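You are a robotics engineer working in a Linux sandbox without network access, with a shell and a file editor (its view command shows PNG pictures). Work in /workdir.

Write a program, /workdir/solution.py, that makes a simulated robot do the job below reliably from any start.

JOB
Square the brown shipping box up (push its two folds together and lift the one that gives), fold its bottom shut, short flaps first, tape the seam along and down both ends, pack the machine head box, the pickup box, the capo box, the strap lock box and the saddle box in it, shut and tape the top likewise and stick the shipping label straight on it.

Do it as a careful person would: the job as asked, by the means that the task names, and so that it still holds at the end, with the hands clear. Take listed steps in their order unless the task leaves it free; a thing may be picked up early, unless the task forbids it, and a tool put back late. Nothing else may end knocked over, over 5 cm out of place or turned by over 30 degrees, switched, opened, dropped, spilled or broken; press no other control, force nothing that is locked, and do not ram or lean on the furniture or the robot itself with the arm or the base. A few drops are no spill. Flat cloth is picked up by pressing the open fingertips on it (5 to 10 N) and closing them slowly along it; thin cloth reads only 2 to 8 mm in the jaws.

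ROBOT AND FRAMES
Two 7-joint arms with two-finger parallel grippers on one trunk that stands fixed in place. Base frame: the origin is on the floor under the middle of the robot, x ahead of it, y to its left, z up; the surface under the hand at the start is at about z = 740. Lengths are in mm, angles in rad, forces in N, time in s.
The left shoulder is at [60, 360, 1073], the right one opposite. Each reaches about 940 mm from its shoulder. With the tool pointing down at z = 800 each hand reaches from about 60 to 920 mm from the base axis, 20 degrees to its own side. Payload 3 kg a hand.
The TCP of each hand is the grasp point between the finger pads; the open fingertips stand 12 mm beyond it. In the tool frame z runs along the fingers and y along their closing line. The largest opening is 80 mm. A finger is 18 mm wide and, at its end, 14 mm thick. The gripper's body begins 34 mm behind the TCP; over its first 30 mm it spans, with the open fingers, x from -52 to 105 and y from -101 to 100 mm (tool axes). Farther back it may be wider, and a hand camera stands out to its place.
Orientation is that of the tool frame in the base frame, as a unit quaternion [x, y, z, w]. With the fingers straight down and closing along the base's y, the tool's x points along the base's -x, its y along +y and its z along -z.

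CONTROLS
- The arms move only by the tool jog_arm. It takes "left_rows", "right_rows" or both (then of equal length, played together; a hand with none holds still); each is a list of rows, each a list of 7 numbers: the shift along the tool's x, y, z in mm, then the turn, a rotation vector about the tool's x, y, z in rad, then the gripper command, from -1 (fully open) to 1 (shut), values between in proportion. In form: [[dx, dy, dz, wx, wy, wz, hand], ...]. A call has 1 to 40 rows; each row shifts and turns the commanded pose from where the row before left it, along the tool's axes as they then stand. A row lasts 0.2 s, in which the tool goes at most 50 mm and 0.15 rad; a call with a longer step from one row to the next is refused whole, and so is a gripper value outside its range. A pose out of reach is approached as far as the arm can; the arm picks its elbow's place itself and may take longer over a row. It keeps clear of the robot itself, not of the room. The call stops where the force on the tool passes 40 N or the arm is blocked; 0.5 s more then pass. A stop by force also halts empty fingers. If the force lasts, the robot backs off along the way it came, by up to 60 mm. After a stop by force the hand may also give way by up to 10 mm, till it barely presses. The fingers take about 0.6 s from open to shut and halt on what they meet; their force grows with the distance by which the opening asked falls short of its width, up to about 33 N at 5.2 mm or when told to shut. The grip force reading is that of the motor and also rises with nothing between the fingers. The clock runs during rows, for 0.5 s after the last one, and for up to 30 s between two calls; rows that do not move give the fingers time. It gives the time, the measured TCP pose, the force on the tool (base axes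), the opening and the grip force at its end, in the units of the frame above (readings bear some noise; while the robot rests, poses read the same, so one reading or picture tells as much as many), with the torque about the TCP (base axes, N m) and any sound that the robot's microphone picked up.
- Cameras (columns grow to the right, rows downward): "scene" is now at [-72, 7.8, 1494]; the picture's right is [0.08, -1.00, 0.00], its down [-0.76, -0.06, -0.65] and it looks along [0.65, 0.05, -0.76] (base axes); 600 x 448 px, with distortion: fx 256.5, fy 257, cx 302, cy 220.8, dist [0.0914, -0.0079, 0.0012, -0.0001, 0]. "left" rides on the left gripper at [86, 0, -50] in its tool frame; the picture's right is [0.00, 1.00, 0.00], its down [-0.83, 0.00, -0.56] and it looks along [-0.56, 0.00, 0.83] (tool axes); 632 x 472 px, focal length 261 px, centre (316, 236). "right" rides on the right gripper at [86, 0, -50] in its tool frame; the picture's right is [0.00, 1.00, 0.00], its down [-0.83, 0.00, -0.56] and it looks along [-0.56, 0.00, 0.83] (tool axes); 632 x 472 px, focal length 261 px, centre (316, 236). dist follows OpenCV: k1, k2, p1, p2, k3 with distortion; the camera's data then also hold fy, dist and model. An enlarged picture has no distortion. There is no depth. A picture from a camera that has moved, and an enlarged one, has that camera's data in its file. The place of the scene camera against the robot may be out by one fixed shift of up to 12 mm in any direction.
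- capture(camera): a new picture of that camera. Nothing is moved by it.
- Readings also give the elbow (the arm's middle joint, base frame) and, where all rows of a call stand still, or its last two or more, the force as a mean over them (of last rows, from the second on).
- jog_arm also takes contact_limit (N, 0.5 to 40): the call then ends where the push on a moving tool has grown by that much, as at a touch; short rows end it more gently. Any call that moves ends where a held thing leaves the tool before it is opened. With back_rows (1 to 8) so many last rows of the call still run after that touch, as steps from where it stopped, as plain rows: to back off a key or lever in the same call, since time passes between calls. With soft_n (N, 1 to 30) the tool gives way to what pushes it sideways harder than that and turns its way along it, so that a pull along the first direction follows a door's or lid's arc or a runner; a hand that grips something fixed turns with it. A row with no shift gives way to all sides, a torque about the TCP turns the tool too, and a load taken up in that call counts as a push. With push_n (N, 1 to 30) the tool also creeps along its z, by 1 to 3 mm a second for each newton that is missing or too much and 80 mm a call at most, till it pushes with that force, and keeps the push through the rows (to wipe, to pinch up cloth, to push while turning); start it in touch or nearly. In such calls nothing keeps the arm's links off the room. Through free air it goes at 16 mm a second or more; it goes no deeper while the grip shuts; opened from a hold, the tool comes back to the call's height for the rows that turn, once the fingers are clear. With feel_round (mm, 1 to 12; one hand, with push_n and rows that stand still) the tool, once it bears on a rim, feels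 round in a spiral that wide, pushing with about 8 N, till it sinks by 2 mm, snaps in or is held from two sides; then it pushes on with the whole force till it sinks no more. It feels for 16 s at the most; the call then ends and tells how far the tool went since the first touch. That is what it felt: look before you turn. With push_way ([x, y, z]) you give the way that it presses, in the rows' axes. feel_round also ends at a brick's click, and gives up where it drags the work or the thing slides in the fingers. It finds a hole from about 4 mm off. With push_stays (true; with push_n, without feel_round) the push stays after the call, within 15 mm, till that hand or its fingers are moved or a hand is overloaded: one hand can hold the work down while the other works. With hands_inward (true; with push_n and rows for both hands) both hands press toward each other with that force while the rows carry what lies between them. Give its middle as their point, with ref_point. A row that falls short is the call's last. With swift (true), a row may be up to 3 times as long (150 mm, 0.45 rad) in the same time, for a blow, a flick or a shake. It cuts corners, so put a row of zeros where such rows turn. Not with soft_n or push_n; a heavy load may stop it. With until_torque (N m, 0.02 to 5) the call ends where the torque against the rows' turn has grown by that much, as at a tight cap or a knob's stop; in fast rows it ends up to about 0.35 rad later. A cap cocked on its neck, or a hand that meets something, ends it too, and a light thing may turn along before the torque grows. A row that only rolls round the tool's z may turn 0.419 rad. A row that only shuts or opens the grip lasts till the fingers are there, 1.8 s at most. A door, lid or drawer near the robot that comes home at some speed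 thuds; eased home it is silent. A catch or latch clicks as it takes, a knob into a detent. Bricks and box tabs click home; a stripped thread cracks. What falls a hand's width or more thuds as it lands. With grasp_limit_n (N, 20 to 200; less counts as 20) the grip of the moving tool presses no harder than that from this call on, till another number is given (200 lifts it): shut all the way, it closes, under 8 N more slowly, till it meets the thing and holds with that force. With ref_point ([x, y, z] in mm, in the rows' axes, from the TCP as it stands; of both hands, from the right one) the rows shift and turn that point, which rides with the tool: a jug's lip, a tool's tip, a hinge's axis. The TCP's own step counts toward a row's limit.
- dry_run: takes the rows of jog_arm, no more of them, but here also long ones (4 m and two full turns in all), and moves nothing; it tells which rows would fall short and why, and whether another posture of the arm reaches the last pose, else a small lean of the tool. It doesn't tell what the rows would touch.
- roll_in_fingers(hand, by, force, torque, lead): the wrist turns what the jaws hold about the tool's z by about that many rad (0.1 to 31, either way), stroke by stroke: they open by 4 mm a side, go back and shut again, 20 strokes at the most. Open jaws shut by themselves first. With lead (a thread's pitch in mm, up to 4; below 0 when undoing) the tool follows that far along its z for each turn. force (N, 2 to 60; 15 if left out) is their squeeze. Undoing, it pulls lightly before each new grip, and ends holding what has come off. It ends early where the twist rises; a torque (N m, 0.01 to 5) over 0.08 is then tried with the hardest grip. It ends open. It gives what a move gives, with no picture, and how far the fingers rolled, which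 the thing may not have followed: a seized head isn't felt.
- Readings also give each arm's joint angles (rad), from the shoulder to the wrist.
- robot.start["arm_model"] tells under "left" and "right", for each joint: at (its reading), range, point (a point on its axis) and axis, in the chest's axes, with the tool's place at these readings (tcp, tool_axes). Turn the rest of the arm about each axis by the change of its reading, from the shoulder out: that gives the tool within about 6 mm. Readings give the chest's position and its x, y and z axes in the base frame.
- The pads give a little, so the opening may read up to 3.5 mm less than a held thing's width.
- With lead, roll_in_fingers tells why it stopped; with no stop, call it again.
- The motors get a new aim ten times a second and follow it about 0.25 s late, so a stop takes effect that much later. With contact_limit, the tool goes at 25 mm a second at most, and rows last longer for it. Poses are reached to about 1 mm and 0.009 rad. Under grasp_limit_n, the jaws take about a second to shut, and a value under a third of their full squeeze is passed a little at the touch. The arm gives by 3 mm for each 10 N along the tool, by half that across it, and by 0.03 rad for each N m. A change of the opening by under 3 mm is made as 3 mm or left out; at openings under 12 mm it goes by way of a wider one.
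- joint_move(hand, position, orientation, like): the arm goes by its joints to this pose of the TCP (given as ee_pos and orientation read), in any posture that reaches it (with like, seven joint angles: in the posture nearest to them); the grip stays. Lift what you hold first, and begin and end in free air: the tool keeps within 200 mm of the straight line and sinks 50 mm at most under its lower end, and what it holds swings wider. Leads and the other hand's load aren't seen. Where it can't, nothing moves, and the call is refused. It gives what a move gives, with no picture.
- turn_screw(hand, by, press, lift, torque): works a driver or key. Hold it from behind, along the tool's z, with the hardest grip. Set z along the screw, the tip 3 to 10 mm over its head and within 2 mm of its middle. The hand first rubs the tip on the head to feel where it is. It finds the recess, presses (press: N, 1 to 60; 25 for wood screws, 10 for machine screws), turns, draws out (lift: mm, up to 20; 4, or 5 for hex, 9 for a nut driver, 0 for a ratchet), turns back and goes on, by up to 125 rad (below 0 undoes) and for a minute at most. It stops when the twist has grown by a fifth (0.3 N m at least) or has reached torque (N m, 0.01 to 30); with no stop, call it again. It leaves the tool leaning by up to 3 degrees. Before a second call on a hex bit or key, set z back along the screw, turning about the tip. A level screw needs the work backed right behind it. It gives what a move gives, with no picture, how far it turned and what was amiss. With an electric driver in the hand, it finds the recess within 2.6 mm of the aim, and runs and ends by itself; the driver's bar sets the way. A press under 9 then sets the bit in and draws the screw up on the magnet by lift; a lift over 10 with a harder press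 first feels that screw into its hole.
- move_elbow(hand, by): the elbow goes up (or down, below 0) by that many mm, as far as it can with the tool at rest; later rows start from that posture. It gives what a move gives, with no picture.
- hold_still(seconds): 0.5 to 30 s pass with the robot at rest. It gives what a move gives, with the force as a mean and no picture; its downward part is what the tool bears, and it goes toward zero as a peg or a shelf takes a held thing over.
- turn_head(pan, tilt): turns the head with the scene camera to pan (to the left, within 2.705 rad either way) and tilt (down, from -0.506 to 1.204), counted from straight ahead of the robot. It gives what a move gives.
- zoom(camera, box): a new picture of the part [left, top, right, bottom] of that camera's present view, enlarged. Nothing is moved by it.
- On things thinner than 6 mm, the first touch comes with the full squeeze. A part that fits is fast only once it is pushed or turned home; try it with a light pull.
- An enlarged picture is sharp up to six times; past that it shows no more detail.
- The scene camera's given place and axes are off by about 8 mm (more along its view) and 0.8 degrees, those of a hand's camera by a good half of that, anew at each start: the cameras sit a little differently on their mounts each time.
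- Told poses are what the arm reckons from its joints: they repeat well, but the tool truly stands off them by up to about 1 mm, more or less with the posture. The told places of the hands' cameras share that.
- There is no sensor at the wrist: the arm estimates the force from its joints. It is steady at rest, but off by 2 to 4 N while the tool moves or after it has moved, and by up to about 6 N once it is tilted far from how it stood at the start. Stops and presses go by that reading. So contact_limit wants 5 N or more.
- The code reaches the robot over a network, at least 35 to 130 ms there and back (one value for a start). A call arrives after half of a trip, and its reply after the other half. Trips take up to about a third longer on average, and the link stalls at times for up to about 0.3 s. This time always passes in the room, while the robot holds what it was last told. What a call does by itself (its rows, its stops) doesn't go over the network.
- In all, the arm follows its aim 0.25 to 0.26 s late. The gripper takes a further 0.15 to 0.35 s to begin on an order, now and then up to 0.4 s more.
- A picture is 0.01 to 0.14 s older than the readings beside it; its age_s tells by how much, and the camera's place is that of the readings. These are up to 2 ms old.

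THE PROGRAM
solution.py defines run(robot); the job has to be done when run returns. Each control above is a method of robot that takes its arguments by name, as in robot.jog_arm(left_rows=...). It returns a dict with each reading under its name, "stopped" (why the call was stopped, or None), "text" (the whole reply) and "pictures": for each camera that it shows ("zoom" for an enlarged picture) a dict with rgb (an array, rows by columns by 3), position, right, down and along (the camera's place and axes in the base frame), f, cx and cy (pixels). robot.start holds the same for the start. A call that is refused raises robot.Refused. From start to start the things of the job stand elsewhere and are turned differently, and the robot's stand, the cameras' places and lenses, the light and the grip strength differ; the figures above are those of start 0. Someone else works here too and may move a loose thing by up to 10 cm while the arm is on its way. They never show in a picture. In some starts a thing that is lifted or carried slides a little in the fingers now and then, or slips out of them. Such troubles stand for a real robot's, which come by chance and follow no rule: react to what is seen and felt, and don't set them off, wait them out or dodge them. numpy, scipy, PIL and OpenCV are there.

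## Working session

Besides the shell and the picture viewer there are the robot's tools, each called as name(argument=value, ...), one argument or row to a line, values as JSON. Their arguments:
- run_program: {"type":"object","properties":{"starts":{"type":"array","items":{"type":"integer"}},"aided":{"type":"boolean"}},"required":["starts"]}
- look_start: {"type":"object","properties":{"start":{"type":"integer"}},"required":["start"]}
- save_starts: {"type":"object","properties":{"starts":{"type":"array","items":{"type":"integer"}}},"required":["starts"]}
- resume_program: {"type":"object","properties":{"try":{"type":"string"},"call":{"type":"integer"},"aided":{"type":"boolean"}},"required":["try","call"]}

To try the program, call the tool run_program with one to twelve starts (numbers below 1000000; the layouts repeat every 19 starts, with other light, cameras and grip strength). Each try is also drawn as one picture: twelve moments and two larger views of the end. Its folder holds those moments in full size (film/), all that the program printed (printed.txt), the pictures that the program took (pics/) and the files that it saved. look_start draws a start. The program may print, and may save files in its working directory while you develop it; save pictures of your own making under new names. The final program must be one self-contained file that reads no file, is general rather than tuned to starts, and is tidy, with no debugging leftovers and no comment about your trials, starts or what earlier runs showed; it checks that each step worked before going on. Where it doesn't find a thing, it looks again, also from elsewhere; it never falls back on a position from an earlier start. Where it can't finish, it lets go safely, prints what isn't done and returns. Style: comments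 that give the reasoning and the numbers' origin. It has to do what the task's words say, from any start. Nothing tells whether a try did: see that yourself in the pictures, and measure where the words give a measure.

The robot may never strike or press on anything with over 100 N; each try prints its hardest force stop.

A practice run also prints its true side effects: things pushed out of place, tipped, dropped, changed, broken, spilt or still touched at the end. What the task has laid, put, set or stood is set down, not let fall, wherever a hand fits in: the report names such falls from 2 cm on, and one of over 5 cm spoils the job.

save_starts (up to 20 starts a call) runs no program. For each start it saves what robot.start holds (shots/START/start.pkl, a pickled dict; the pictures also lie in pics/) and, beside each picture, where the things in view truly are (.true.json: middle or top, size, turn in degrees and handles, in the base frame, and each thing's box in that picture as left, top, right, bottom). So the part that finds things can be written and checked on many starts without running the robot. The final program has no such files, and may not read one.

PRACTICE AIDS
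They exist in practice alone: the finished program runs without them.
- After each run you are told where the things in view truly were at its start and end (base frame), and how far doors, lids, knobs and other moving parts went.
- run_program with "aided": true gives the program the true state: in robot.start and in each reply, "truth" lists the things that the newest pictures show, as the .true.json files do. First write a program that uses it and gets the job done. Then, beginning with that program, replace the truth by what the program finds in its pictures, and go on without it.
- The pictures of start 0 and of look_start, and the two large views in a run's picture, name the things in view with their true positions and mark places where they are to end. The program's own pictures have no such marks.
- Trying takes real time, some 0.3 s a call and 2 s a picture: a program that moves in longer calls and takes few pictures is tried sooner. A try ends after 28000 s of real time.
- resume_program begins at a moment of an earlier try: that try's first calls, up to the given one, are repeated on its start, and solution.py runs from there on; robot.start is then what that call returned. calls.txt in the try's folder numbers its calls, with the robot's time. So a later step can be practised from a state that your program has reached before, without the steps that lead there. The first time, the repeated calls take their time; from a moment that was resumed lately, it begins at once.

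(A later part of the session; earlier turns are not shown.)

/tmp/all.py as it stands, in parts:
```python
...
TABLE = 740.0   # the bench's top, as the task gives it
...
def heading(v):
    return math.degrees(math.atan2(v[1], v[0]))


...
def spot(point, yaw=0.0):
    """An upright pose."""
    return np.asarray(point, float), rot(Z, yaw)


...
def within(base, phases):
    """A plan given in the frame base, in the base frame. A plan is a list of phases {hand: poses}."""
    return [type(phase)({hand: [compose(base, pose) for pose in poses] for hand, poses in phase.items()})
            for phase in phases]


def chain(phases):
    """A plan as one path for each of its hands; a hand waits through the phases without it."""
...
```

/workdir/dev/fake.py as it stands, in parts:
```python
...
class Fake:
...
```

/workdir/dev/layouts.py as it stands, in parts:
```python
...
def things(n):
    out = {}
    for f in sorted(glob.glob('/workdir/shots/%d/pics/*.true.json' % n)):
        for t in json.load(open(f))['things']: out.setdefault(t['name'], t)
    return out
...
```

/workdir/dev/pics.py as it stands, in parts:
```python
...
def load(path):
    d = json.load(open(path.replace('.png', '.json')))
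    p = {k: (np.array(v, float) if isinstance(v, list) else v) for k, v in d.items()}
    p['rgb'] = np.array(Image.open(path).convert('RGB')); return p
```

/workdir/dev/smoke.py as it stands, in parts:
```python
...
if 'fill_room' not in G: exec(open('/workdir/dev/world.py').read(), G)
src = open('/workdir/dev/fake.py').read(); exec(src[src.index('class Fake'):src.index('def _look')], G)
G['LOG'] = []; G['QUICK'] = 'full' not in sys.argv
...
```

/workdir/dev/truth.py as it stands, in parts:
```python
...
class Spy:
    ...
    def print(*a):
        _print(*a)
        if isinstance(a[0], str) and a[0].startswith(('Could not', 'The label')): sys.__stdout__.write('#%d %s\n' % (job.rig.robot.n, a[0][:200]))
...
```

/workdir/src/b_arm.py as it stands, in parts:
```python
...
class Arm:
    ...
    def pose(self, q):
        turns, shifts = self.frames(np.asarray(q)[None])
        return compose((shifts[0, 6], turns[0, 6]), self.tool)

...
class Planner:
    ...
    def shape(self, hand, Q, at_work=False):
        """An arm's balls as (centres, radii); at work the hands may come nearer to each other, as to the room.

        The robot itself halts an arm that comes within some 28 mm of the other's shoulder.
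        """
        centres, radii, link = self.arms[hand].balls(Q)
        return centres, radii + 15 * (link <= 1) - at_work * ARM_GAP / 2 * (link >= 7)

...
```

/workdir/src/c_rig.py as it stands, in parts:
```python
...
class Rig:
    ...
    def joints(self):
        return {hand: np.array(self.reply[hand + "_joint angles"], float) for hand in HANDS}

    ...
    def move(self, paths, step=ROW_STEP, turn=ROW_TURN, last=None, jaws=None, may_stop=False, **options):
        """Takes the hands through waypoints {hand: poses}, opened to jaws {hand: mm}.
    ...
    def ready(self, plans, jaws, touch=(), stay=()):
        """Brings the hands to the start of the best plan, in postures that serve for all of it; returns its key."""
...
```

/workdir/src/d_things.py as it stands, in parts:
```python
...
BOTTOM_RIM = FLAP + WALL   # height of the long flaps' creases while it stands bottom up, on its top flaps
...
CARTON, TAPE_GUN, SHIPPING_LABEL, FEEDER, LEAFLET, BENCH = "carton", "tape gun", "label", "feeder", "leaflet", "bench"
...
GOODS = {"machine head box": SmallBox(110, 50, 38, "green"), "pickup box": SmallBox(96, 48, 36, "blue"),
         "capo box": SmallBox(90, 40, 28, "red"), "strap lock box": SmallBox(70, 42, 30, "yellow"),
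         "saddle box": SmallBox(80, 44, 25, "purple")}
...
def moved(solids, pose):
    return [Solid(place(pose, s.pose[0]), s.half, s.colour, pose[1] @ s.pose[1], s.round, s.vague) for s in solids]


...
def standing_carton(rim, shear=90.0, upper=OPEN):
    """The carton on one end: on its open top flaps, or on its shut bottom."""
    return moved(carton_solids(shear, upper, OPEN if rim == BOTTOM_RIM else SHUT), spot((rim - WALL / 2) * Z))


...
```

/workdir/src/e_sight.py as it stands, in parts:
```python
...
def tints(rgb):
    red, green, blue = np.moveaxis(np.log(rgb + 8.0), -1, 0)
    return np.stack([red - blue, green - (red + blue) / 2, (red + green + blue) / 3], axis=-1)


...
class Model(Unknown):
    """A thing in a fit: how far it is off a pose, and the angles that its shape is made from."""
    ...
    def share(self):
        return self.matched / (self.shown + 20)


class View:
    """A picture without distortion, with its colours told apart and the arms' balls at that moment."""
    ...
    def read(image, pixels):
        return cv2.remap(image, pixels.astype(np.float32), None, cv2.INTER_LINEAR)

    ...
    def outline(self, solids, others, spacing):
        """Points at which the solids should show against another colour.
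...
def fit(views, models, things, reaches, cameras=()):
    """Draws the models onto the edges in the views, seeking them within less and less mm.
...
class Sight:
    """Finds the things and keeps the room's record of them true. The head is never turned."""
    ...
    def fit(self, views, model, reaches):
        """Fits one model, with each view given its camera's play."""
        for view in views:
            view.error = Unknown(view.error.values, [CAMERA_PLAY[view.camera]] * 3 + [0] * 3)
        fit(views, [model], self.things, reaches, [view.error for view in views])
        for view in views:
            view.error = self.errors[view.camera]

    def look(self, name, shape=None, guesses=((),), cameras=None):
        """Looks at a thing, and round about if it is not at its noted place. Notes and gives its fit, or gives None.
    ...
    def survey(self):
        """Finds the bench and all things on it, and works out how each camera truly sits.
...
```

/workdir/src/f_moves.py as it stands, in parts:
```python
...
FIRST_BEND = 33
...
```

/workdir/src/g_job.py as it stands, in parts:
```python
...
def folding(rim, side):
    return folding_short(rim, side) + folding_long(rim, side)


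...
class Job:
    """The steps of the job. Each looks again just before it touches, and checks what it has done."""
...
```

```bash
cd /workdir && sed -n 1,329p src/e_sight.py
```

```text
# ---------------------------------------------------------------- seeing
# A thing is found roughly by its colours; then its model's outline is drawn onto the edges in the pictures.

# Each colour as log(red / blue), log(green / the two) and log brightness, less those of the bench's mat.
# That takes out each camera's cast and exposure. Brightness counts little, because of shadows.
COLOURS = {"mat": [(0, 0, -0.2)], "brown": [(0.87, 0.03, -0.3)], "orange": [(1.48, 0.15, -0.1)],
           "yellow": [(1.48, 0.36, 0), (1.04, 0.22, -0.6)], "red": [(1.4, -0.44, -0.3), (1.1, -0.4, -1.0)],
           "green": [(0.16, 0.34, -0.7), (0.05, 0.17, -1.0)], "purple": [(0.09, -0.36, -0.3), (0, -0.27, -1.0)],
           "blue": [(-0.48, 0, -0.7)], "white": [(0.38, 0, 0.45)], "grey": [(0.4, -0.02, -0.4)],
           "black": [(0.17, -0.03, -1.1), (0.24, -0.02, -0.5)]}
COLOUR_WEIGHTS = np.float32([16, 32, 4])

# How far a thing may be off in x, y, z (mm) and about them (degrees): on the bench, and between the pads.
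ON_BENCH, IN_HAND = (15, 15, 0, 0, 0, 6), (6, 0, 6, 0, 6, 0)
CAMERA_ERRORS = {"scene": (11, 11, 14, 0.8, 0.8, 0.8), **{hand: (4, 4, 6, 0.5, 0.5, 0.5) for hand in HANDS}}
# By how much, in mm, a camera's picture may still be off once its error is known.
CAMERA_PLAY = {"scene": 2.5, **dict.fromkeys(HANDS, 0.8)}
# The share of a thing's outline that has to be found, and that at which the search for it ends.
SEEN, SURE = 0.5, 0.8
STRAY = 120.0   # how far someone else may have moved a thing, with a margin


def camera_pose(picture):
    axes = np.column_stack([picture["right"], picture["down"], picture["along"]])
    return np.array(picture["position"], float), Rotation.from_matrix(axes).as_matrix()


def nudged(pose, by):
    return compose(pose, (by[:3], Rotation.from_rotvec(by[3:6], degrees=True).as_matrix()))


def tints(rgb):
    red, green, blue = np.moveaxis(np.log(rgb + 8.0), -1, 0)
    return np.stack([red - blue, green - (red + blue) / 2, (red + green + blue) / 3], axis=-1)


class Unknown:
    """Values that a fit varies, with what is expected of them; a spread of 0 holds one fixed."""

    def __init__(self, values, spreads):
        self.expected, self.spreads = np.array(values, float), np.array(spreads, float)
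        self.values = self.expected.copy()


class Model(Unknown):
    """A thing in a fit: how far it is off a pose, and the angles that its shape is made from."""

    def __init__(self, name, pose, shape, angles=(), free=ON_BENCH):
        super().__init__([0] * 6 + [*angles], [*free] + [15] * len(angles))
        self.name, self.start, self.shape = name, pose, shape
        self.shown = self.matched = 0.0   # how much of its outline should show, and how much was found there

    def pose(self):
        return nudged(self.start, self.values)

    def solids(self):
        return self.shape(*self.values[6:])

    def share(self):
        return self.matched / (self.shown + 20)


class View:
    """A picture without distortion, with its colours told apart and the arms' balls at that moment."""

    def __init__(self, camera, picture, error, mat, balls):
        self.camera, self.told, self.error, self.balls = camera, camera_pose(picture), error, balls
        self.f, self.centre = picture["f"], np.array([picture["cx"], picture["cy"]]) - 0.5
        self.rgb = cv2.GaussianBlur(picture["rgb"].astype(np.float32), (0, 0), 0.8)
        self.size = np.array(self.rgb.shape[1::-1])
        found = (tints(self.rgb) - mat).astype(np.float32)
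        like = [sum(np.exp(-np.sqrt((found - tint) ** 2 @ COLOUR_WEIGHTS ** 2)) for tint in np.float32(shades))
                for shades in COLOURS.values()]
        self.maps = dict(zip(COLOURS, np.uint8(like / np.sum(like, axis=0) * 255 + 0.5)))

    def pose(self):
        return nudged(self.told, self.error.values)

    def pixels(self, points):
        points = local(self.pose(), points)
        return self.centre + self.f * points[..., :2] / np.maximum(points[..., 2:], 1e-3)

    def map(self, colour):
        """How surely each pixel has one of the colours named."""
        return sum(self.maps[word].astype(np.float32) for word in colour.split()) / 255

    @staticmethod
    def read(image, pixels):
        return cv2.remap(image, pixels.astype(np.float32), None, cv2.INTER_LINEAR)

    def shows(self, points):
        """Whether points are in the picture and not behind an arm."""
        eye, axes = self.pose()
        depth = np.linalg.norm(points - eye, axis=1, keepdims=True)
        pixels, centres, radii = self.pixels(points), self.balls[:, :3] - eye, self.balls[:, 3]
        along = (points - eye) / depth @ centres.T
        nearest = np.clip(along, 0, depth - 10)
        return (np.all((pixels > 6) & (pixels < self.size - 7), axis=1) & ((points - eye) @ axes[:, 2] > 20)
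                & np.all(nearest * (nearest - 2 * along) + (centres ** 2).sum(axis=1) > radii ** 2, axis=1))

    def outline(self, solids, others, spacing):
        """Points at which the solids should show against another colour.

        For each: its part, its place in that, its pixel, the outward normal, the mm of a pixel, the edge's direction.
        """
        parts = [(k, *solid.edges(spacing)) for k, solid in enumerate(solids) if not solid.vague]
        part = np.concatenate([[k] * len(own) for k, own, _ in parts]).astype(int)
        own = np.vstack([own / solids[k].half for k, own, _ in parts])
        points = np.vstack([place(solids[k].pose, own) for k, own, _ in parts])
        along = np.vstack([along @ solids[k].pose[1].T for k, _, along in parts])
        eye, axes = self.pose()
        depth = np.linalg.norm(points - eye, axis=1)
        rays = (points - eye) / depth[:, None]
        across = np.cross(rays, along)
        sine = np.linalg.norm(across, axis=1)
        across /= sine[:, None] + 1e-9
        pixels, scale = self.pixels(points), (points - eye) @ axes[:, 2] / self.f
        # Just inside the edge the part itself has to be met first, and for a few pixels outside nothing like it.
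        everything = solids + others
        words = [set((solid.colour or "").split()) for solid in everything]
        alike = np.array([[bool(a & b) for b in words] + [False] for a in words[:len(solids)]])
        sides, usable = np.zeros(len(part)), self.shows(points) & (sine > 0.35)
        for side in (-1, 1):
            good = usable.copy()
            for offset in (-0.3, 0.3, 1 + 3 * scale):
                ways = rays + side * (offset / depth)[:, None] * across
                reach = np.array([solid.hits(eye, ways) for solid in everything] + [np.full(len(part), 9e3)])
                first = reach.argmin(axis=0)
                good &= (first == part if np.all(offset < 0)
                         else ~alike[part, first] & (reach.min(axis=0) > depth - 3 - 2 * offset))
            sides[good] = side
        run = self.pixels(points + along) - pixels
        normals = run[:, ::-1] * [1, -1] / (np.linalg.norm(run, axis=1, keepdims=True) + 1e-9)
        normals *= np.sign(((self.pixels(points + sides[:, None] * across) - pixels) * normals).sum(1))[:, None]
        return [values[sides != 0] for values in (part, own, pixels, normals, scale, along @ axes)]

    def steps_along(self, colour, pixels, normals, reach):
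        """Where, within reach pixels along the normals, the colour ends: the offsets, and whether it clearly does."""
        offsets = np.arange(-math.ceil(reach.max()) - 5, math.ceil(reach.max()) + 6)
        lines = pixels[:, None] + offsets[:, None] * normals[:, None]
        sums = np.cumsum(self.read(self.map(colour), lines), axis=1)
        drop = (2 * sums[:, 4:-4] - sums[:, :-8] - sums[:, 8:]) / 4
        offsets = offsets[4:-4] + 0.5
        drop *= np.all((lines > 0) & (lines < self.size - 1), axis=2)[:, 8:] * (np.abs(offsets) <= reach[:, None] + 1)
        best = (drop * (1 - 0.3 * np.abs(offsets) / (reach[:, None] + 1))).argmax(axis=1)
        found = offsets[best]
        # The edge itself lies where the colours of its two sides are mixed half and half.
        for _ in range(2):
            across = found[:, None] + steps(-3, 3, 0.5)
            line = self.read(self.rgb, pixels[:, None] + across[..., None] * normals[:, None])
            rise = np.diff(line, axis=1)
            rise = np.maximum((rise * (line[:, -1] - line[:, 0])[:, None]).sum(axis=2), 1e-3) ** 2
            found = found + rise @ steps(-2.75, 2.75, 0.5) / rise.sum(axis=1)
        return found, drop[np.arange(len(best)), best] > 0.4


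def fit(views, models, things, reaches, cameras=()):
    """Draws the models onto the edges in the views, seeking them within less and less mm.

    The cameras' errors given are varied too.
    """
    unknowns = [(u, i) for u in (*models, *cameras) for i in np.flatnonzero(u.spreads)]
    for reach in reaches:
        placed = {name: moved(solids, pose) for name, (pose, solids) in things.items()}
        placed.update({model.name: moved(model.solids(), model.pose()) for model in models})
        rows, first = [], 0
        for m, model in enumerate(models):
            solids = placed[model.name]
            others = [s for name, parts in placed.items() if name != model.name for s in parts if s.colour]
            spacing = np.clip(np.ptp(corners(ORIGIN, solids), axis=0).max() / 25, 6, 30)
            for v, view in enumerate(views):
                part, own, pixels, normals, scale, along = view.outline(solids, others, spacing)
                for colour in {solids[k].colour for k in part}:
                    k = np.array([solids[k].colour == colour for k in part])
                    off, clear = view.steps_along(colour, pixels[k], normals[k], np.clip(reach / scale[k], 3, 60))
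                    # Each edge found puts its point on a plane through the camera.
                    rays = np.insert(pixels[k] + off[:, None] * normals[k] - view.centre, 2, view.f, axis=1)
                    planes = np.cross(rays, along[k])
                    planes /= np.linalg.norm(planes, axis=1, keepdims=True)
                    rows.append(np.column_stack([[[m, v, spacing]] * k.sum(), first + part[k], clear,
                                                 scale[k], own[k], planes]))
            first += len(solids)
        rows = np.vstack(rows + [np.zeros((0, 12))])
        m, v, _, part, clear = rows[:, :5].T.astype(int)

        def misses():
            parts = [compose(model.pose(), (s.pose[0], s.pose[1] * s.half)) for model in models for s in model.solids()]
            (p, R), (eye, axes) = ([np.array(x)[k] for x in zip(*poses)]
                                   for poses, k in ((parts, part), ([view.pose() for view in views], v)))
            return np.einsum("na,nab,nb->n", p + np.einsum("nab,nb->na", R, rows[:, 6:9]) - eye, axes, rows[:, 9:])

        miss, slopes = misses(), []
        for u, i in unknowns:   # in units of the spreads
            u.values[i] += 0.01 * u.spreads[i]
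            slopes.append((misses() - miss) / 0.01)
            u.values[i] -= 0.01 * u.spreads[i]
        slopes, change = np.array(slopes).T, np.zeros(len(unknowns))
        off = np.array([(u.values[i] - u.expected[i]) / u.spreads[i] for u, i in unknowns])
        # An edge is good to half a pixel and half a mm, and errs alike over some 40 mm.
        error = np.hypot(0.5, 0.5 * rows[:, 5])
        for tolerance in (reach, reach / 2, *[reach / 4] * 5):
            stray = (miss + slopes @ change) ** 2 / (tolerance ** 2 + error ** 2)
            weights = clear * rows[:, 2] / 40 / error ** 2 / (1 + stray) ** 2
            change = -np.linalg.solve(slopes.T * weights @ slopes + np.eye(len(off)), slopes.T @ (weights * miss) + off)
        for (u, i), by in zip(unknowns, change):
            u.values[i] += by * u.spreads[i]
    good = rows[:, 2] * clear * (np.abs(miss + slopes @ change) < 3 * error)
    for k, model in enumerate(models):
        model.shown, model.matched = rows[m == k, 2].sum(), good[m == k].sum()


def likely_poses(views, solids, points, yaws, others=()):
    """The upright poses at those points in which the solids best fill their colours, three that lie apart.

    What the other solids cover in the pictures does not count, and a second colour only close to the first.
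    """
    scores = np.zeros((len(yaws), len(points)))
    for view in views:
        free = np.ones(view.rgb.shape[:2], np.float32)
        for solid in others:
            hull = np.clip(view.pixels(solid.corners), -3000, 3000).astype(np.int32)
            cv2.fillConvexPoly(free, cv2.convexHull(hull), 0)
        near = np.ones([1 + 2 * int(15 * view.f / np.linalg.norm(points.mean(axis=0) - view.told[0]))] * 2)
        for solid in solids:
            first = view.map(solid.colour.split()[0])
            image = np.minimum(view.map(solid.colour), cv2.dilate(cv2.blur(first, (3, 3)), near))
            image = cv2.GaussianBlur(free * (0.3 * first + 0.7 * image), (0, 0), 1.5)
            # Points over its broadest face, the upper one if it lies flat.
            reach, apart_by = (0.95, 0.22) if solid.half.max() > 200 else (0.85, 0.43 if len(solids) < 6 else 0.85)
            own = grid(np.zeros(3), reach, apart_by)
            own = own / np.maximum(np.linalg.norm(own, axis=1, keepdims=True) * solid.round / 0.85, 1) + Z
            thinnest = 2 if solid.round else np.argmin(solid.half)
            own = place(solid.pose, np.roll(own, thinnest + 1, axis=1) * solid.half)
            for other in solids:   # not those that lie under a part of another colour
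                own = own[(other.gaps(own + 0.7 * Z) > 0.7) | (other.colour == solid.colour)]
            for k, yaw in enumerate(yaws):
                scores[k] += view.read(image, view.pixels(points[:, None] + own @ rot(Z, yaw).T)).mean(axis=1)
    poses = []
    for _ in range(3):
        k, i = np.unravel_index(scores.argmax(), scores.shape)
        poses.append(spot(points[i], yaws[k]))
        scores[np.ix_(np.abs(wrap(yaws - yaws[k])) < 25, np.linalg.norm(points - points[i], axis=1) < 30)] = -1
    return poses


def viewing(hand, mount, point, yaw, distance, tilt):
    """The hand's camera looking at a point from a distance, tilted from straight down towards a heading."""
    camera = rot(Z, yaw) @ rot(Y, 34 - tilt) @ frame(-Z, -X) @ mount[1]   # it looks 34 degrees off the fingers
    return [{hand: [compose((point - distance * camera[:, 2], camera), inverse(mount))]}]


class Sight:
    """Finds the things and keeps the room's record of them true. The head is never turned."""

    def __init__(self, rig):
        self.rig, self.things = rig, rig.room.things
        self.lenses = rig.robot.start["pictures"]
        self.mounts = {hand: compose(inverse(rig.pose(hand)), camera_pose(self.lenses[hand])) for hand in HANDS}
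        self.errors = {camera: Unknown([0] * 6, spreads) for camera, spreads in CAMERA_ERRORS.items()}
        self.mats = {}

    def picture(self, camera, points):
        """A camera's picture, enlarged to hold the points; None if they are not in its view."""
        lens = self.lenses[camera]
        pose = camera_pose(lens) if camera == "scene" else compose(self.rig.pose(camera), self.mounts[camera])
        points = local(nudged(pose, self.errors[camera].values), points)
        rays = points[points[:, 2] > 10, :2] / points[points[:, 2] > 10, 2:]
        if camera == "scene":
            rays = rays * (1 + lens["dist"][0] * (rays ** 2).sum(axis=1, keepdims=True))
        size = np.array(lens["rgb"].shape[1::-1], float)
        pixels = rays * lens["f"] + [lens["cx"], lens["cy"]]
        if np.all((pixels > 0) & (pixels < size), axis=1).sum() < 0.2 * len(points):
            return None
        low, high = np.clip(pixels, 0, size).min(axis=0), np.clip(pixels, 0, size).max(axis=0)
        half = size / 2 * np.clip(((high - low) / size).max() * 1.15 + 0.04, 1 / 6, 1)
        middle = np.clip((low + high) / 2, half, size - half)
        box = [int(v) for v in (*(middle - half), *(middle + half))]
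        return self.rig.robot.zoom(camera=camera, box=box)["pictures"]["zoom"]

    def views(self, points, cameras=None):
        """The views of those cameras that have the points before them."""
        found = []
        for camera in cameras or self.mats:
            picture = self.picture(camera, points)
            if picture is None:
                continue
            if camera not in self.mats:   # a camera's first picture is a wide one, with the mat as its bluest part
                tint = tints(cv2.blur(picture["rgb"].astype(np.float32), (5, 5))).reshape(-1, 3)
                bluest = np.median(tint[tint[:, 0] <= np.percentile(tint[:, 0], 15)], axis=0)
                self.mats[camera] = np.median(tint[np.abs(tint - bluest)[:, :2].max(axis=1) < 0.07], axis=0)
            balls = []
            for hand, q in self.rig.joints().items():
                centres, radii, link = self.rig.planner.arms[hand].balls(q[None], loaded=False)
                balls.append(np.column_stack([centres[0], radii])[(link == 8) | (hand != camera)])
            found.append(View(camera, picture, self.errors[camera], self.mats[camera], np.vstack(balls)))
        return found

    def round_about(self, name, cameras=None):
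        """Views of a thing's noted place and of all that it may have been moved to."""
        return self.views(np.vstack([corners(*self.things[name]) + 90 * way for way in (X, -X, Y, -Y)]), cameras)

    def over_bench(self, cameras=None):
        return self.views(self.on_mat(), cameras)

    def on_mat(self):
        points = grid(np.zeros(3), MAT_HALF[1], 10)
        return place(self.things[BENCH][0], points[np.abs(points[:, 0]) < MAT_HALF[0]])

    def sweep(self, views, name, points):
        """A thing's likely poses with its middle over one of the points."""
        (_, R), solids = self.things[name]
        hull = corners(ORIGIN, solids)
        centred = spot(-np.array([*hull.mean(axis=0)[:2], hull[:, 2].min()]))
        others = [solid for other, (pose, parts) in self.things.items() if other != name
                  for solid in moved(parts, pose) if solid.colour not in (None, "mat")]
        yaws = heading(R[:, 0]) + steps(-THINGS[name][1], THINGS[name][1], 7.5)
        own = [solid for solid in moved(solids, centred) if solid.colour]
        return [compose(pose, centred) for pose in likely_poses(views, own, points, yaws, others)]

    def fit(self, views, model, reaches):
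        """Fits one model, with each view given its camera's play."""
        for view in views:
            view.error = Unknown(view.error.values, [CAMERA_PLAY[view.camera]] * 3 + [0] * 3)
        fit(views, [model], self.things, reaches, [view.error for view in views])
        for view in views:
            view.error = self.errors[view.camera]
```

```bash
cd /workdir && cat dev/fake.py | cut -c1-220 | head -90; cat dev/looks.py | cut -c1-220 | head -40; sed -n 380,440p src/e_sight.py; grep -n "def standing_carton" -A26 src/d_things.py
```

```text
"""offline kinematic check: python3 dev/fake.py layouts [first_step last_step] [-v]"""
import sys, glob, os
os.environ['OMP_NUM_THREADS'] = os.environ['OPENBLAS_NUM_THREADS'] = '1'
for f in sorted(glob.glob('/workdir/src/*.py')) + ['/workdir/dev/world.py']: exec(compile(open(f).read(), f, 'exec'))
class Fake:
    class Refused(Exception): pass
    def __init__(s, n):
        s.start = pickle.load(open('/workdir/shots/%d/start.pkl' % n, 'rb')); s.n = n; s.clock = 0
        s.arms = {h: Arm(s.start['arm_model'][h], np.array(s.start['chest position'])) for h in HANDS}
        s.q = {h: np.array(s.start[h + '_joint angles']) for h in HANDS}; s.w = {h: 80. for h in HANDS}; s.inhand = {h: 0 for h in HANDS}
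        s.aim = {h: s.arms[h].pose(s.q[h]) for h in HANDS}; s.start = dict(s.start, **s.reply())
    def reply(s):
        r = {'heard': 'rip snap' if any(f.function == 'dab_till' and f.frame.f_locals['sound'] == 'snap' for f in __import__('inspect').stack(0)) else 'rip', 'stopped': None, 'clock': s.clock, 'text': ''}
        for h in HANDS:
            p, R = s.arms[h].pose(s.q[h]); r.update({h + '_ee_pos': p, h + '_orientation': Rotation.from_matrix(R).as_quat(), h + '_contact_force': np.zeros(3), h + '_grip_width': s.w[h] or 0.4, h + '_joint angles': s.q[
        return r
    def jog_arm(s, **kw):
        t = 0
        for h in HANDS:
            poses = []
            for row in kw.get(h + '_rows', []):
                s.aim[h] = compose(s.aim[h], (np.array(row[:3]), Rotation.from_rotvec(row[3:6]).as_matrix())); poses.append(s.aim[h]); s.w[h] = max((1 - row[6]) * 40, s.inhand[h])
                if s.w[h] > s.inhand[h]: s.inhand[h] = 0
            if poses: s.q[h] = s.arms[h].follow(s.q[h][None], poses)[0][0, -1]; t = max(t, sum(max(0.2, np.linalg.norm(r[:3]) / 25 * ('contact_limit' in kw)) for r in kw[h + '_rows']))
        s.clock += t + 0.6; return s.reply()
    def joint_move(s, hand, position, orientation, like):
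        s.clock += 1 + 1.5 * np.abs(s.q[hand] - like).max(); s.aim[hand] = (np.array(position), Rotation.from_quat(orientation).as_matrix())
        s.q[hand] = s.arms[hand].follow(np.array(like)[None], [s.aim[hand]])[0][0, -1]; return s.reply()
    def move_elbow(s, hand, by):
        arm = s.arms[hand]; z = lambda Q: (arm.frames(Q)[0][:, 2] @ arm.points[3] + arm.frames(Q)[1][:, 2])[:, 2]; q = s.q[hand][None]
        Q = arm.follow(q + np.outer(np.arange(-.5, .5, .05), arm.elbow_way(q, s.aim[hand])), [s.aim[hand]])[0][:, 0]; s.q[hand] = Q[np.abs(z(Q) - z(q) - by).argmin()]; LOG.append('E%d' % by); return s.reply()
    def hold_still(s, seconds): s.clock += seconds; return s.reply()
def _take(g, widths, squeeze=200):
    g.robot.inhand.update(widths); g.grip({h: 0 for h in widths}); return True
def _press(g, hand, way, force, most):
    gone = most - 10; g.move({hand: [shifted(g.aim[hand], gone * way)]}); g.robot.clock += 5; return gone
Rig.take, Rig.press = _take, _press
def _look(s, name, shape=None, guesses=((),), **kw):
    if shape: s.things[name] = (s.things[name][0], shape(*guesses[0]))
    return Model(name, s.things[name][0], None, guesses[0])
Sight.survey = lambda s: (fill_room(s.rig.room, s.rig.robot.n), s.rig.park()); Sight.look = _look; Sight.held = lambda s, name, hand, solids, grip: grip
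LOG = []; _choose = Planner.choose; _select = Rig.select; VERB = '-v' in sys.argv
def choose(P, *a, **k): r = _choose(P, *a, **k); P.spares.append(r[0]); return r
def select(g, plans, jaws, touch=(), stay=(), **kw):
    g.planner.spares = []; sp, key, tracks = _select(g, plans, jaws, touch=touch, stay=stay, **kw)
    if QUIET: return sp, key, tracks
    if tracks is None: LOG.append('NONE')
    elif sp < 0.2 or len(g.planner.spares) > 1: LOG.append('%.1f%s' % (sp, ('#%d' % list(plans).index(key)) * (len(plans) > 1)))
    if sp < 0 and VERB:
        for k in ([key] if tracks is not None else list(plans)[:4]): LOG.append('\n   %s' % (k,)); why(g, plans[k], touch, stay, jaws, lambda x: LOG.append('\n' + x))
        LOG.append('\n')
    return sp, key, tracks
QUIET = []; _wp = Job.work_place; _ra = Job.reserve_at; _res = Job.reserve; _sd = Job.set_down; _pg = Job.drag_gun; TRIED = []
def reserve(j, *a):
    QUIET.append(0)
    try: return _res(j, *a)
    finally: QUIET.pop()
def reserve_at(j, *a): TRIED.append(0); return _ra(j, *a)
def work_place(j, rim):
    TRIED.clear(); p, r = _wp(j, rim); LOG.append('W(%d,%d,%d)n%d:%.1f' % (*p[0][:2], heading(p[1][:, 0]), len(TRIED), r) if p else 'W-none'); return p, r
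def set_down(j): name, hand = j.held[:2]; _sd(j); LOG.append('<%s %s -> %d,%d>' % (name[:4], hand[0], *j.where(name)[0][:2]))
def drag_gun(j, goal): a = j.where(TAPE_GUN); _pg(j, goal); LOG.append('<gun %s %d>' % ((place(goal, [-141.5, 50.5, 0]) - place(a, [-141.5, 50.5, 0]))[:2].round(), heading(goal[1][:, 0]) - heading(a[1][:, 0])))
Job.work_place, Job.reserve_at, Job.reserve, Job.set_down, Job.drag_gun = work_place, reserve_at, reserve, set_down, drag_gun
Planner.choose, Rig.select, Planner.spares = choose, select, []
import signal, collections
PROF = collections.Counter()
def sample(sig, fr):
    names = []
    while fr:
        if fr.f_code.co_filename.endswith(('g_job.py', 'c_rig.py')) and fr.f_code.co_name[0] != '<': names.append(fr.f_code.co_name)
        fr = fr.f_back
    PROF['>'.join(n for n in names[::-1] if n not in ('reserve', 'reserves', 'select'))] += 1
    if time.time() - t0 > LIMIT: raise Failed('TIMEOUT')
LIMIT = 400; import atexit; atexit.register(lambda: signal.setitimer(signal.ITIMER_REAL, 0))
if __name__ == '__main__':
    signal.signal(signal.SIGALRM, sample); signal.setitimer(signal.ITIMER_REAL, 1, 1)
    args = [a for a in sys.argv[1:] if a[0] != '-']
    for a in sys.argv[1:]:
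        if a.startswith('-x'): exec(a[2:])
    for n in (range(19) if args[0] == 'all' else eval('[%s]' % args[0])):
        t0 = time.time(); robot = Fake(n); job = Job(robot); out = []
        for i, (what, method, *a) in enumerate(job.steps()):
            if len(args) > 1 and i > int(args[1]): break
            LOG.clear()
            try: method(*a)
            except Failed as e: out.append('[%d %s FAILED %s]' % (i, ' '.join(LOG), e)); break
            if LOG: out.append('[%d %s]' % (i, ' '.join(LOG)))
        print('L%d' % n, ' '.join(out), 'clock %.0f cpu %.0f' % (robot.clock, time.time() - t0), [x for x in PROF.most_common(3) if x[1] > 15] or '', flush=True); PROF.clear()
"""looks.py run_start:call[:cams] ...: montage of the pictures recorded at those looks"""
import sys, glob, pickle, cv2, numpy as np
tiles = []
for a in sys.argv[1:]:
    run, c, *cams = a.split(':')
    d = pickle.load(open(glob.glob('/workdir/runs/%s/look_%04d.pkl' % (run.replace('_', '_start'), int(c)))[0], 'rb'))
    for v in d['views']:
        if cams and v['camera'][0] not in cams[0]: continue
        t = np.zeros((472, 632, 3), np.uint8); im = cv2.imdecode(np.frombuffer(v['rgb'], np.uint8), 1)[:, :, ::-1]; t[:im.shape[0], :im.shape[1]] = im[:472, :632]
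        cv2.putText(t, a + v['camera'][0], (5, 20), 0, 0.6, (0, 0, 255), 2); tiles.append(t)
n = 3 if len(tiles) > 4 else min(2, len(tiles))
while len(tiles) % n: tiles.append(tiles[0] * 0)
cv2.imwrite('/tmp/m.png', np.vstack([np.hstack(tiles[i:i + n]) for i in range(0, len(tiles), n)]))
        found = self.scan(name, ["scene"], *form)
        for hand, x, y, yaw in (("left", 620, 250, 0), ("right", 620, -150, 0),
                                ("left", 720, 150, -90), ("right", 720, -100, 90)):
            if not found:
                self.face(hand, np.array([x, y, TABLE + 60]), yaw)
                found = self.scan(name, [hand], *form)
        if not found:
            raise Failed(f"the {name} is not to be seen")
        return found

    def find(self, name, *form):
        """Looks at a thing, from elsewhere if need be; gives the angles of its shape."""
        return (self.look(name, *form) or self.seek(name, *form)).values[6:]

    def look_round(self):
        """Notes anew those loose things that the head sees; tells whether one has been moved."""
        before = {name: pose for name, (pose, _) in self.things.items() if name in THINGS and name != CARTON}
        for name in before:
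            self.look(name, cameras=["scene"])
        return any(apart(pose, self.things[name][0])[0] > 20 for name, pose in before.items())

    def held(self, name, hand, solids, grip):
        """The hand's pose in the frame of the thing it holds, which may have slid or turned between the pads."""
        tool, own = self.rig.pose(hand), moved(solids, inverse(grip))
        model = Model(name, tool, lambda: own, free=IN_HAND)
        self.fit(self.views(corners(tool, own)), model, (16, 8, 5, 3))
        return compose(grip, compose(inverse(model.pose()), tool)) if model.share() > SEEN else grip

    def survey(self):
        """Finds the bench and all things on it, and works out how each camera truly sits.

        The cameras' told places would be 25 mm off at the bench. Seen by each hand from two sides,
        the flat carton ties all of them to the arms, to about 1 mm.
        """
        rig = self.rig
        rig.park()
        self.things.clear()
        self.things[BENCH] = (spot((700, 40, TABLE)), MAT)
        views = self.over_bench(["scene"])
        pose = likely_poses(views, MAT[:1], grid(self.things[BENCH][0][0], 240), steps(-24, 24, 3))[0]
        models = [Model(BENCH, pose, lambda: MAT, free=(50, 50, 0, 0, 0, 6))]
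        fit(views, models, self.things, (120, 60, 30, 12, 6), [self.errors["scene"]])
        if models[0].share() < SEEN:
            raise Failed("the bench is not to be seen")
        self.things[BENCH] = (models[0].pose(), MAT)
        rig.room.bound(models[0].pose(), MAT_HALF)
        for name, (solids, _) in THINGS.items():
            self.things[name] = (spot(-TABLE * Z, -90), solids)   # out of the way until it is found
            models.append(self.seek(name))
            views += models[-1].views
        folds = place(self.things[CARTON][0], [[30, 0, 0], [370, 0, 0]])
        for hand, point, side in zip(HANDS, folds, (-1, 1)):
            for yaw in (90 * side, -90 * side):
                self.face(hand, point, yaw)
                views += self.over_bench([hand])
        rig.park()
        fit(views, models[1:2], self.things, (35, 20, 10), self.errors.values())
        for model in models:
            fit(views[:1], [model], self.things, (25, 12))
        fit(views, models, self.things, (8, 4, 3), self.errors.values())
        self.things.update({model.name: (model.pose(), model.solids()) for model in models})
100:def standing_carton(rim, shear=90.0, upper=OPEN):
101-    """The carton on one end: on its open top flaps, or on its shut bottom."""
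102-    return moved(carton_solids(shear, upper, OPEN if rim == BOTTOM_RIM else SHUT), spot((rim - WALL / 2) * Z))
103-
104-
105-# What is sought on the bench, the large things first, and by how much each may be turned. The flat
106-# carton lies with its folds to the left and the right; a small box is the same when turned half round.
107-THINGS = {CARTON: (lying_carton(FLAT), 45), LEAFLET: (LEAFLET_BOARD, 22), TAPE_GUN: (GUN, 180),
108-          SHIPPING_LABEL: (LABEL, 180), **{name: (box.solids(), 90) for name, box in GOODS.items()}}
```

```bash
cd /workdir && cat > dev/redo.py <<'E'
"""a look redone from the pictures that an unaided run left"""
import sys; sys.argv=['x']; __name__='m'
src=open('/workdir/dev/fake.py').read().replace('Sight.look = _look;','')
exec(src)
import json
def pic(d,n):
    j=json.load(open(d+'/pics/%03d_zoom.json'%n)); j['rgb']=cv2.imread(d+'/pics/%03d_zoom.png'%n)[:,:,::-1].copy(); return j
def mat_of(p):
    tint = tints(cv2.blur(p["rgb"].astype(np.float32), (5, 5))).reshape(-1, 3)
    bluest = np.median(tint[tint[:, 0] <= np.percentile(tint[:, 0], 15)], axis=0)
    return np.median(tint[np.abs(tint - bluest)[:, :2].max(axis=1) < 0.07], axis=0)
def which(p):
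    if p['position'][2]>1400: return 'scene'
def mkviews(job,d,ns):
    out=[]
    for camera,n in zip(('scene','left','right'),ns):
        balls=[]
        for hand, q in job.rig.joints().items():
            centres, radii, link = job.rig.planner.arms[hand].balls(q[None], loaded=False)
            balls.append(np.column_stack([centres[0], radii])[(link == 8) | (hand != camera)])
        out.append(View(camera,pic(d,n),job.sight.errors[camera],job.sight.mats[camera],np.vstack(balls)))
    return out
def draw(views,model,things):
    tiles=[]
    for v in views:
        im=np.ascontiguousarray(v.rgb.astype(np.uint8)[:,:,::-1]); t=np.zeros((472,632,3),np.uint8)
        solids=moved(model.solids(),model.pose())
        part, own, pixels, normals, scale, along = v.outline(solids, [], 8)
        for p in pixels: cv2.circle(im,tuple(int(x) for x in p),2,(0,255,0),-1)
        t[:im.shape[0],:im.shape[1]]=im[:472,:632]; tiles.append(t)
    return np.hstack(tiles)
def show(m): return '%s h%.1f %s share %.2f matched %d'%(m.pose()[0][:2].round(1),heading(m.pose()[1][:,0]),m.values[6:].round(1),m.share(),m.matched)
E
cat > /tmp/a.py <<'E'
exec(open('/workdir/dev/redo.py').read())
d='runs/124_start1025'; robot=Fake(18); job=Job(robot); job.sight.survey(); rig=job.rig; rim=BOTTOM_RIM
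for k in GOODS: del job.things[k]
P=spot((586,3.5,TABLE),-54.4); job.things[CARTON]=(P,standing_carton(rim))
job.sight.mats={'scene':mat_of(pic(d,5)),'left':mat_of(pic(d,30)),'right':mat_of(pic(d,44))}
ph=within(P,folding(rim,-1)); rig.ready({0:ph},{'left':50,'right':0},[CARTON])
V=mkviews(job,d,(195,196,197)); m=Model(CARTON,P,lambda s: standing_carton(rim,s),(90,),free=(1,1,0,0,0,.3))
fit(V,[m],job.things,(30,16,8,4,3),job.sight.errors.values()); print('over',show(m),[e.values.round(1) for e in job.sight.errors.values()])
rows=[draw(V,m,job.things)]
rig.move(chain(ph[:3])); V=mkviews(job,d,(201,202,203))
job.sight.round_about=lambda *a: V
_fit=Sight.fit
def f(s,views,model,reaches): _fit(s,views,model,reaches); print('  try',model.start[0][:2].round(),round(heading(model.start[1][:,0])),show(model))
Sight.fit=f
seen=job.sight.look(CARTON, lambda shear: standing_carton(rim, shear, (FIRST_BEND, 0, 0, 0)), [(90,)])
print('bent',seen and show(seen)); rows.append(draw(V,seen,job.things))
cv2.imwrite('/tmp/m.png',np.vstack(rows))
E
for n in 30 33 40 44 48; do cut -c1-60 runs/124_start1025/pics/0${n}_zoom.json; echo; done; python3 /tmp/a.py
```

```text
{"position": [569.2, 412.1, 1056.4], "right": [1.0, -0.0026,

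{"position": [569.5, 112.6, 1056.8], "right": [-1.0, 0.0053,

{"position": [641.7, -218.6, 1056.3], "right": [-1.0, 0.0036

{"position": [642.6, 78.3, 1056.3], "right": [1.0, 0.0022, 0

{"position": [-67.6, 8.2, 1500.4], "right": [0.0849, -0.9964

over [586.    3.4] h-54.4 [90.1] share 0.92 matched 2778 [array([-0.3, -3.5, 18.3,  0.2,  0.5, -0.1]), array([ 0.2,  1.2, -4.8,  0.2, -0.2, -0.3]), array([ 1.2,  1.8,  6.8,  0. ,  0.1, -0.1])]
  try [586.   4.] -54 [599.7  13.8] h-44.8 [80.4] share 0.75 matched 1606
  try [618.  12.] -24 [598.6  13.3] h-44.0 [80.1] share 0.70 matched 1497
  try [578.  12.] -9 [580.9   6.7] h-13.2 [96.1] share 0.14 matched 316
  try [602.  12.] -69 [600.2  14.4] h-45.0 [80.5] share 0.76 matched 1600
bent [599.7  13.8] h-44.8 [80.4] share 0.75 matched 1606
```

View /tmp/m.png

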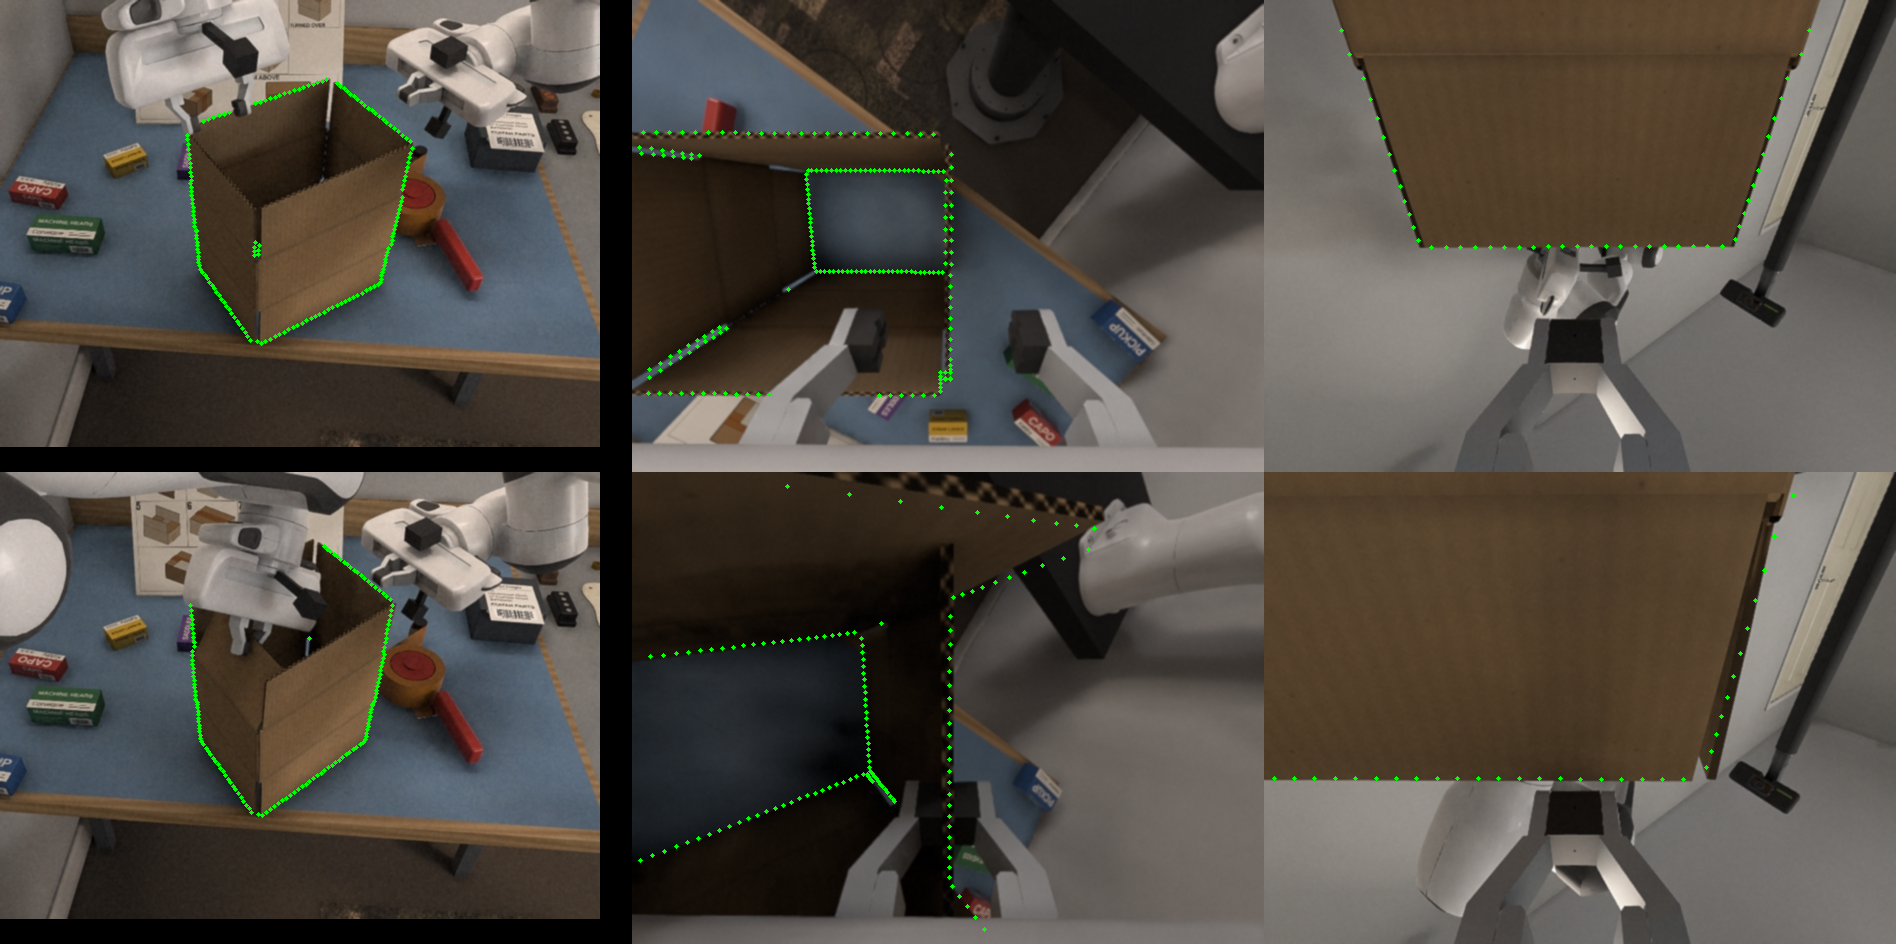

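```bash
cd /workdir && ls runs/*/trace.txt | tail -n 30 | tr '\n' ' '; f=$(grep -l "unrack" runs/*/trace.txt | tail -n 1); echo $f; grep -n -B6 -A12 "unrack" $f | cut -c1-230 | head -60
```

```text
runs/103_start96/trace.txt runs/103_start97/trace.txt runs/103_start98/trace.txt runs/103_start99/trace.txt runs/104_start95/trace.txt runs/106_start1000/trace.txt runs/106_start1002/trace.txt runs/106_start1003/trace.txt runs/106_start1005/trace.txt runs/106_start1006/trace.txt runs/107_start1003/trace.txt runs/108_start1003/trace.txt runs/109_start1003/trace.txt runs/110_start1003/trace.txt runs/111_start1003/trace.txt runs/112_start1003/trace.txt runs/113_start1003/trace.txt runs/114_start1003/trace.txt runs/115_start1003/trace.txt runs/119_start1006/trace.txt runs/120_start115/trace.txt runs/120_start116/trace.txt runs/120_start117/trace.txt runs/120_start118/trace.txt runs/120_start119/trace.txt runs/120_start120/trace.txt runs/120_start121/trace.txt runs/120_start122/trace.txt runs/123_start1018/trace.txt runs/123_start1019/trace.txt 
```

```bash
cd /workdir && sed -n 80,140p dev/truth.py | cut -c1-260; grep -n "fold" runs/120_start116/trace.txt | head -30 | cut -c1-200
```

```text
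_View = View.__init__; SHOWN = []
def view_init(v, camera, picture, error, mat, balls):
    _View(v, camera, picture, error, mat, balls); v.raw = np.ascontiguousarray(picture['rgb']); v.pic = {k: x for k, x in picture.items() if k != 'rgb'}; v.mat = mat
    SHOWN.append(v)
View.__init__ = view_init
def record(sight, kind, name, **more):
    g = sight.rig
    if SAVE: pickle.dump(plain(dict(kind=kind, name=name, views=[pack_view(v) for v in SHOWN], things=dict(sight.things), truth=dict(TRUTH), call=g.robot.n, **more)), open('look_%04d.pkl' % g.robot.n, 'wb'))
def versus(name, pose, solids, shear=None):
    if name == CARTON:
        got = true_carton(pose, shear or JOB.shear, corners(pose, solids)[:, 2].max() < TABLE + 185 and pose[0][2] < TABLE + 1 and abs(corners(ORIGIN, solids).mean(0)[0]) > 50); new = got and got[0]
    else: new = true_pose(name, TRUTH)
    if new is None: return 'no truth'
    c = corners(ORIGIN, solids).mean(0) * [1, 1, 0]
    return 'ERR %s %.1f' % (local(pose, place(new, c))[:2] - c[:2], wrap(heading(new[1][:, 0]) - heading(pose[1][:, 0]), 180 if name in GOODS else 360))
_look, _held, _survey = Sight.look, Sight.held, Sight.survey
def told_look(s, name, *a, **k):
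    before = s.things[name]; TRUTH.clear(); SHOWN.clear(); t0 = time.time(); m = _look(s, name, *a, **k); quiet = sys._getframe(1).f_code.co_name == 'look_round'
    if quiet and (not m or apart(before[0], m.pose())[0] < 6): return m
    record(s, 'look', name, before=before)
    if not m: print('   look #%d %s UNSEEN %s' % (s.rig.robot.n, name, [v.camera for v in SHOWN])); return m
    print('   look #%d %s %s share %.2f of %.0f moved %s %.1f' % (s.rig.robot.n, name, ''.join(v.camera[0] for v in SHOWN), m.share(), m.shown, local(before[0], m.pose()[0])[:2], wrap(heading(m.pose()[1][:, 0]) - heading(before[0][1][:, 0]))),
          m.values[6:] if len(m.values) > 6 else '', versus(name, m.pose(), m.solids(), m.values[6] if len(m.values) == 7 else None), tline() if name == CARTON else '', '%.0fs' % (time.time() - t0))
    return m
def told_held(s, name, hand, solids, grip):
    TRUTH.clear(); SHOWN.clear(); new = _held(s, name, hand, solids, grip); tool = s.rig.pose(hand); pose = compose(tool, inverse(new))
    record(s, 'held', name, tool=tool, grip=grip, solids=solids); t = TRUTH.get('red tape gun' if name == TAPE_GUN else name); d = compose(grip, inverse(new))
    print('   held #%d' % s.rig.robot.n, name, 'UNSEEN' if new is grip else ('shift %s turn %s' % (d[0], np.degrees(turn_between(np.eye(3), d[1])))), 'ERR %s' % (local(pose, t['centre']) - ([-141.5, 50.5, 0] if name == TAPE_GUN else solids[0].pose[0])) if t el
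    return new
_fit = fit
def fit(views, models, *a, **k):
    if len(models) > 2: JOB.sight.models = models
    return _fit(views, models, *a, **k)
def told_survey(s):
    JOB.sight.models = []; _survey(s); TRUTH.update(layout_things(LAYOUT))
    say('survey', ' '.join('%s %s (%.2f)' % (m.name[:4], '%d %d %.1f' % (*m.pose()[0][:2], heading(m.pose()[1][:, 0])) if m.name in (BENCH, LEAFLET) else versus(m.name, m.pose(), m.solids())[4:], m.share()) for m in s.models)); del s.models
    print({c: e.values for c, e in s.errors.items()})
Sight.look, Sight.held, Sight.survey = told_look, told_held, told_survey
def which_layout(start):
    m = re.search(r'start(\d+)', os.getcwd())
    if m: return int(m.group(1)) % 19
    return min(range(19), key=lambda n: np.linalg.norm(np.array(pickle.load(open('/workdir/shots/%d/start.pkl' % n, 'rb'))['right_ee_pos']) - start['right_ee_pos']))
_move = Rig.move; TRACE = [True]; PEEK = [False]
def peek(g, tag=''):
    TRUTH.clear(); g.robot.capture(camera='scene'); print('      peek #%d' % g.robot.n, tag, tline())
def traced(g, paths, *a, **k):
    try: return _move(g, paths, *a, **k)
    finally:
        if TRACE[0]:
            fr = sys._getframe(1); tag = fr.f_code.co_name
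            while fr.f_code.co_name in ('grip', 'take', 'press', 'go', 'along_wall', 'ready', '<genexpr>'): fr = fr.f_back
            r = g.reply; src = SOURCE[fr.f_lineno - 1].strip().replace('rig.', '')[:34]
            print('  %4.0f #%d %-34s' % (r['clock'], g.robot.n, src), ' | '.join('%s F%s d%s T%.2f w%.1f' % (h[0], g.force(h), g.pose(h)[0] - g.aim[h][0], np.array(r.get(h + '_torque', [0, 0, 0])) @ JOB.things[CARTON][0][1][:, 1] if CARTON in JOB.things else 0
            if PEEK[0] and tag not in ('press', 'grip'): peek(g)
Rig.move = traced
_select = Rig.select
def told(g, plans, *a, **k):
    r = _select(g, plans, *a, **k)
    if sys._getframe(1).f_code.co_name == 'ready': print('   plan', r[1], '%.1f' % r[0])
    return r
Rig.select = told
63:== step 5 at call 127, clock 205, real 706: fold its bottom shut
275:== step 14 at call 481, clock 762, real 1703: fold its top shut
```

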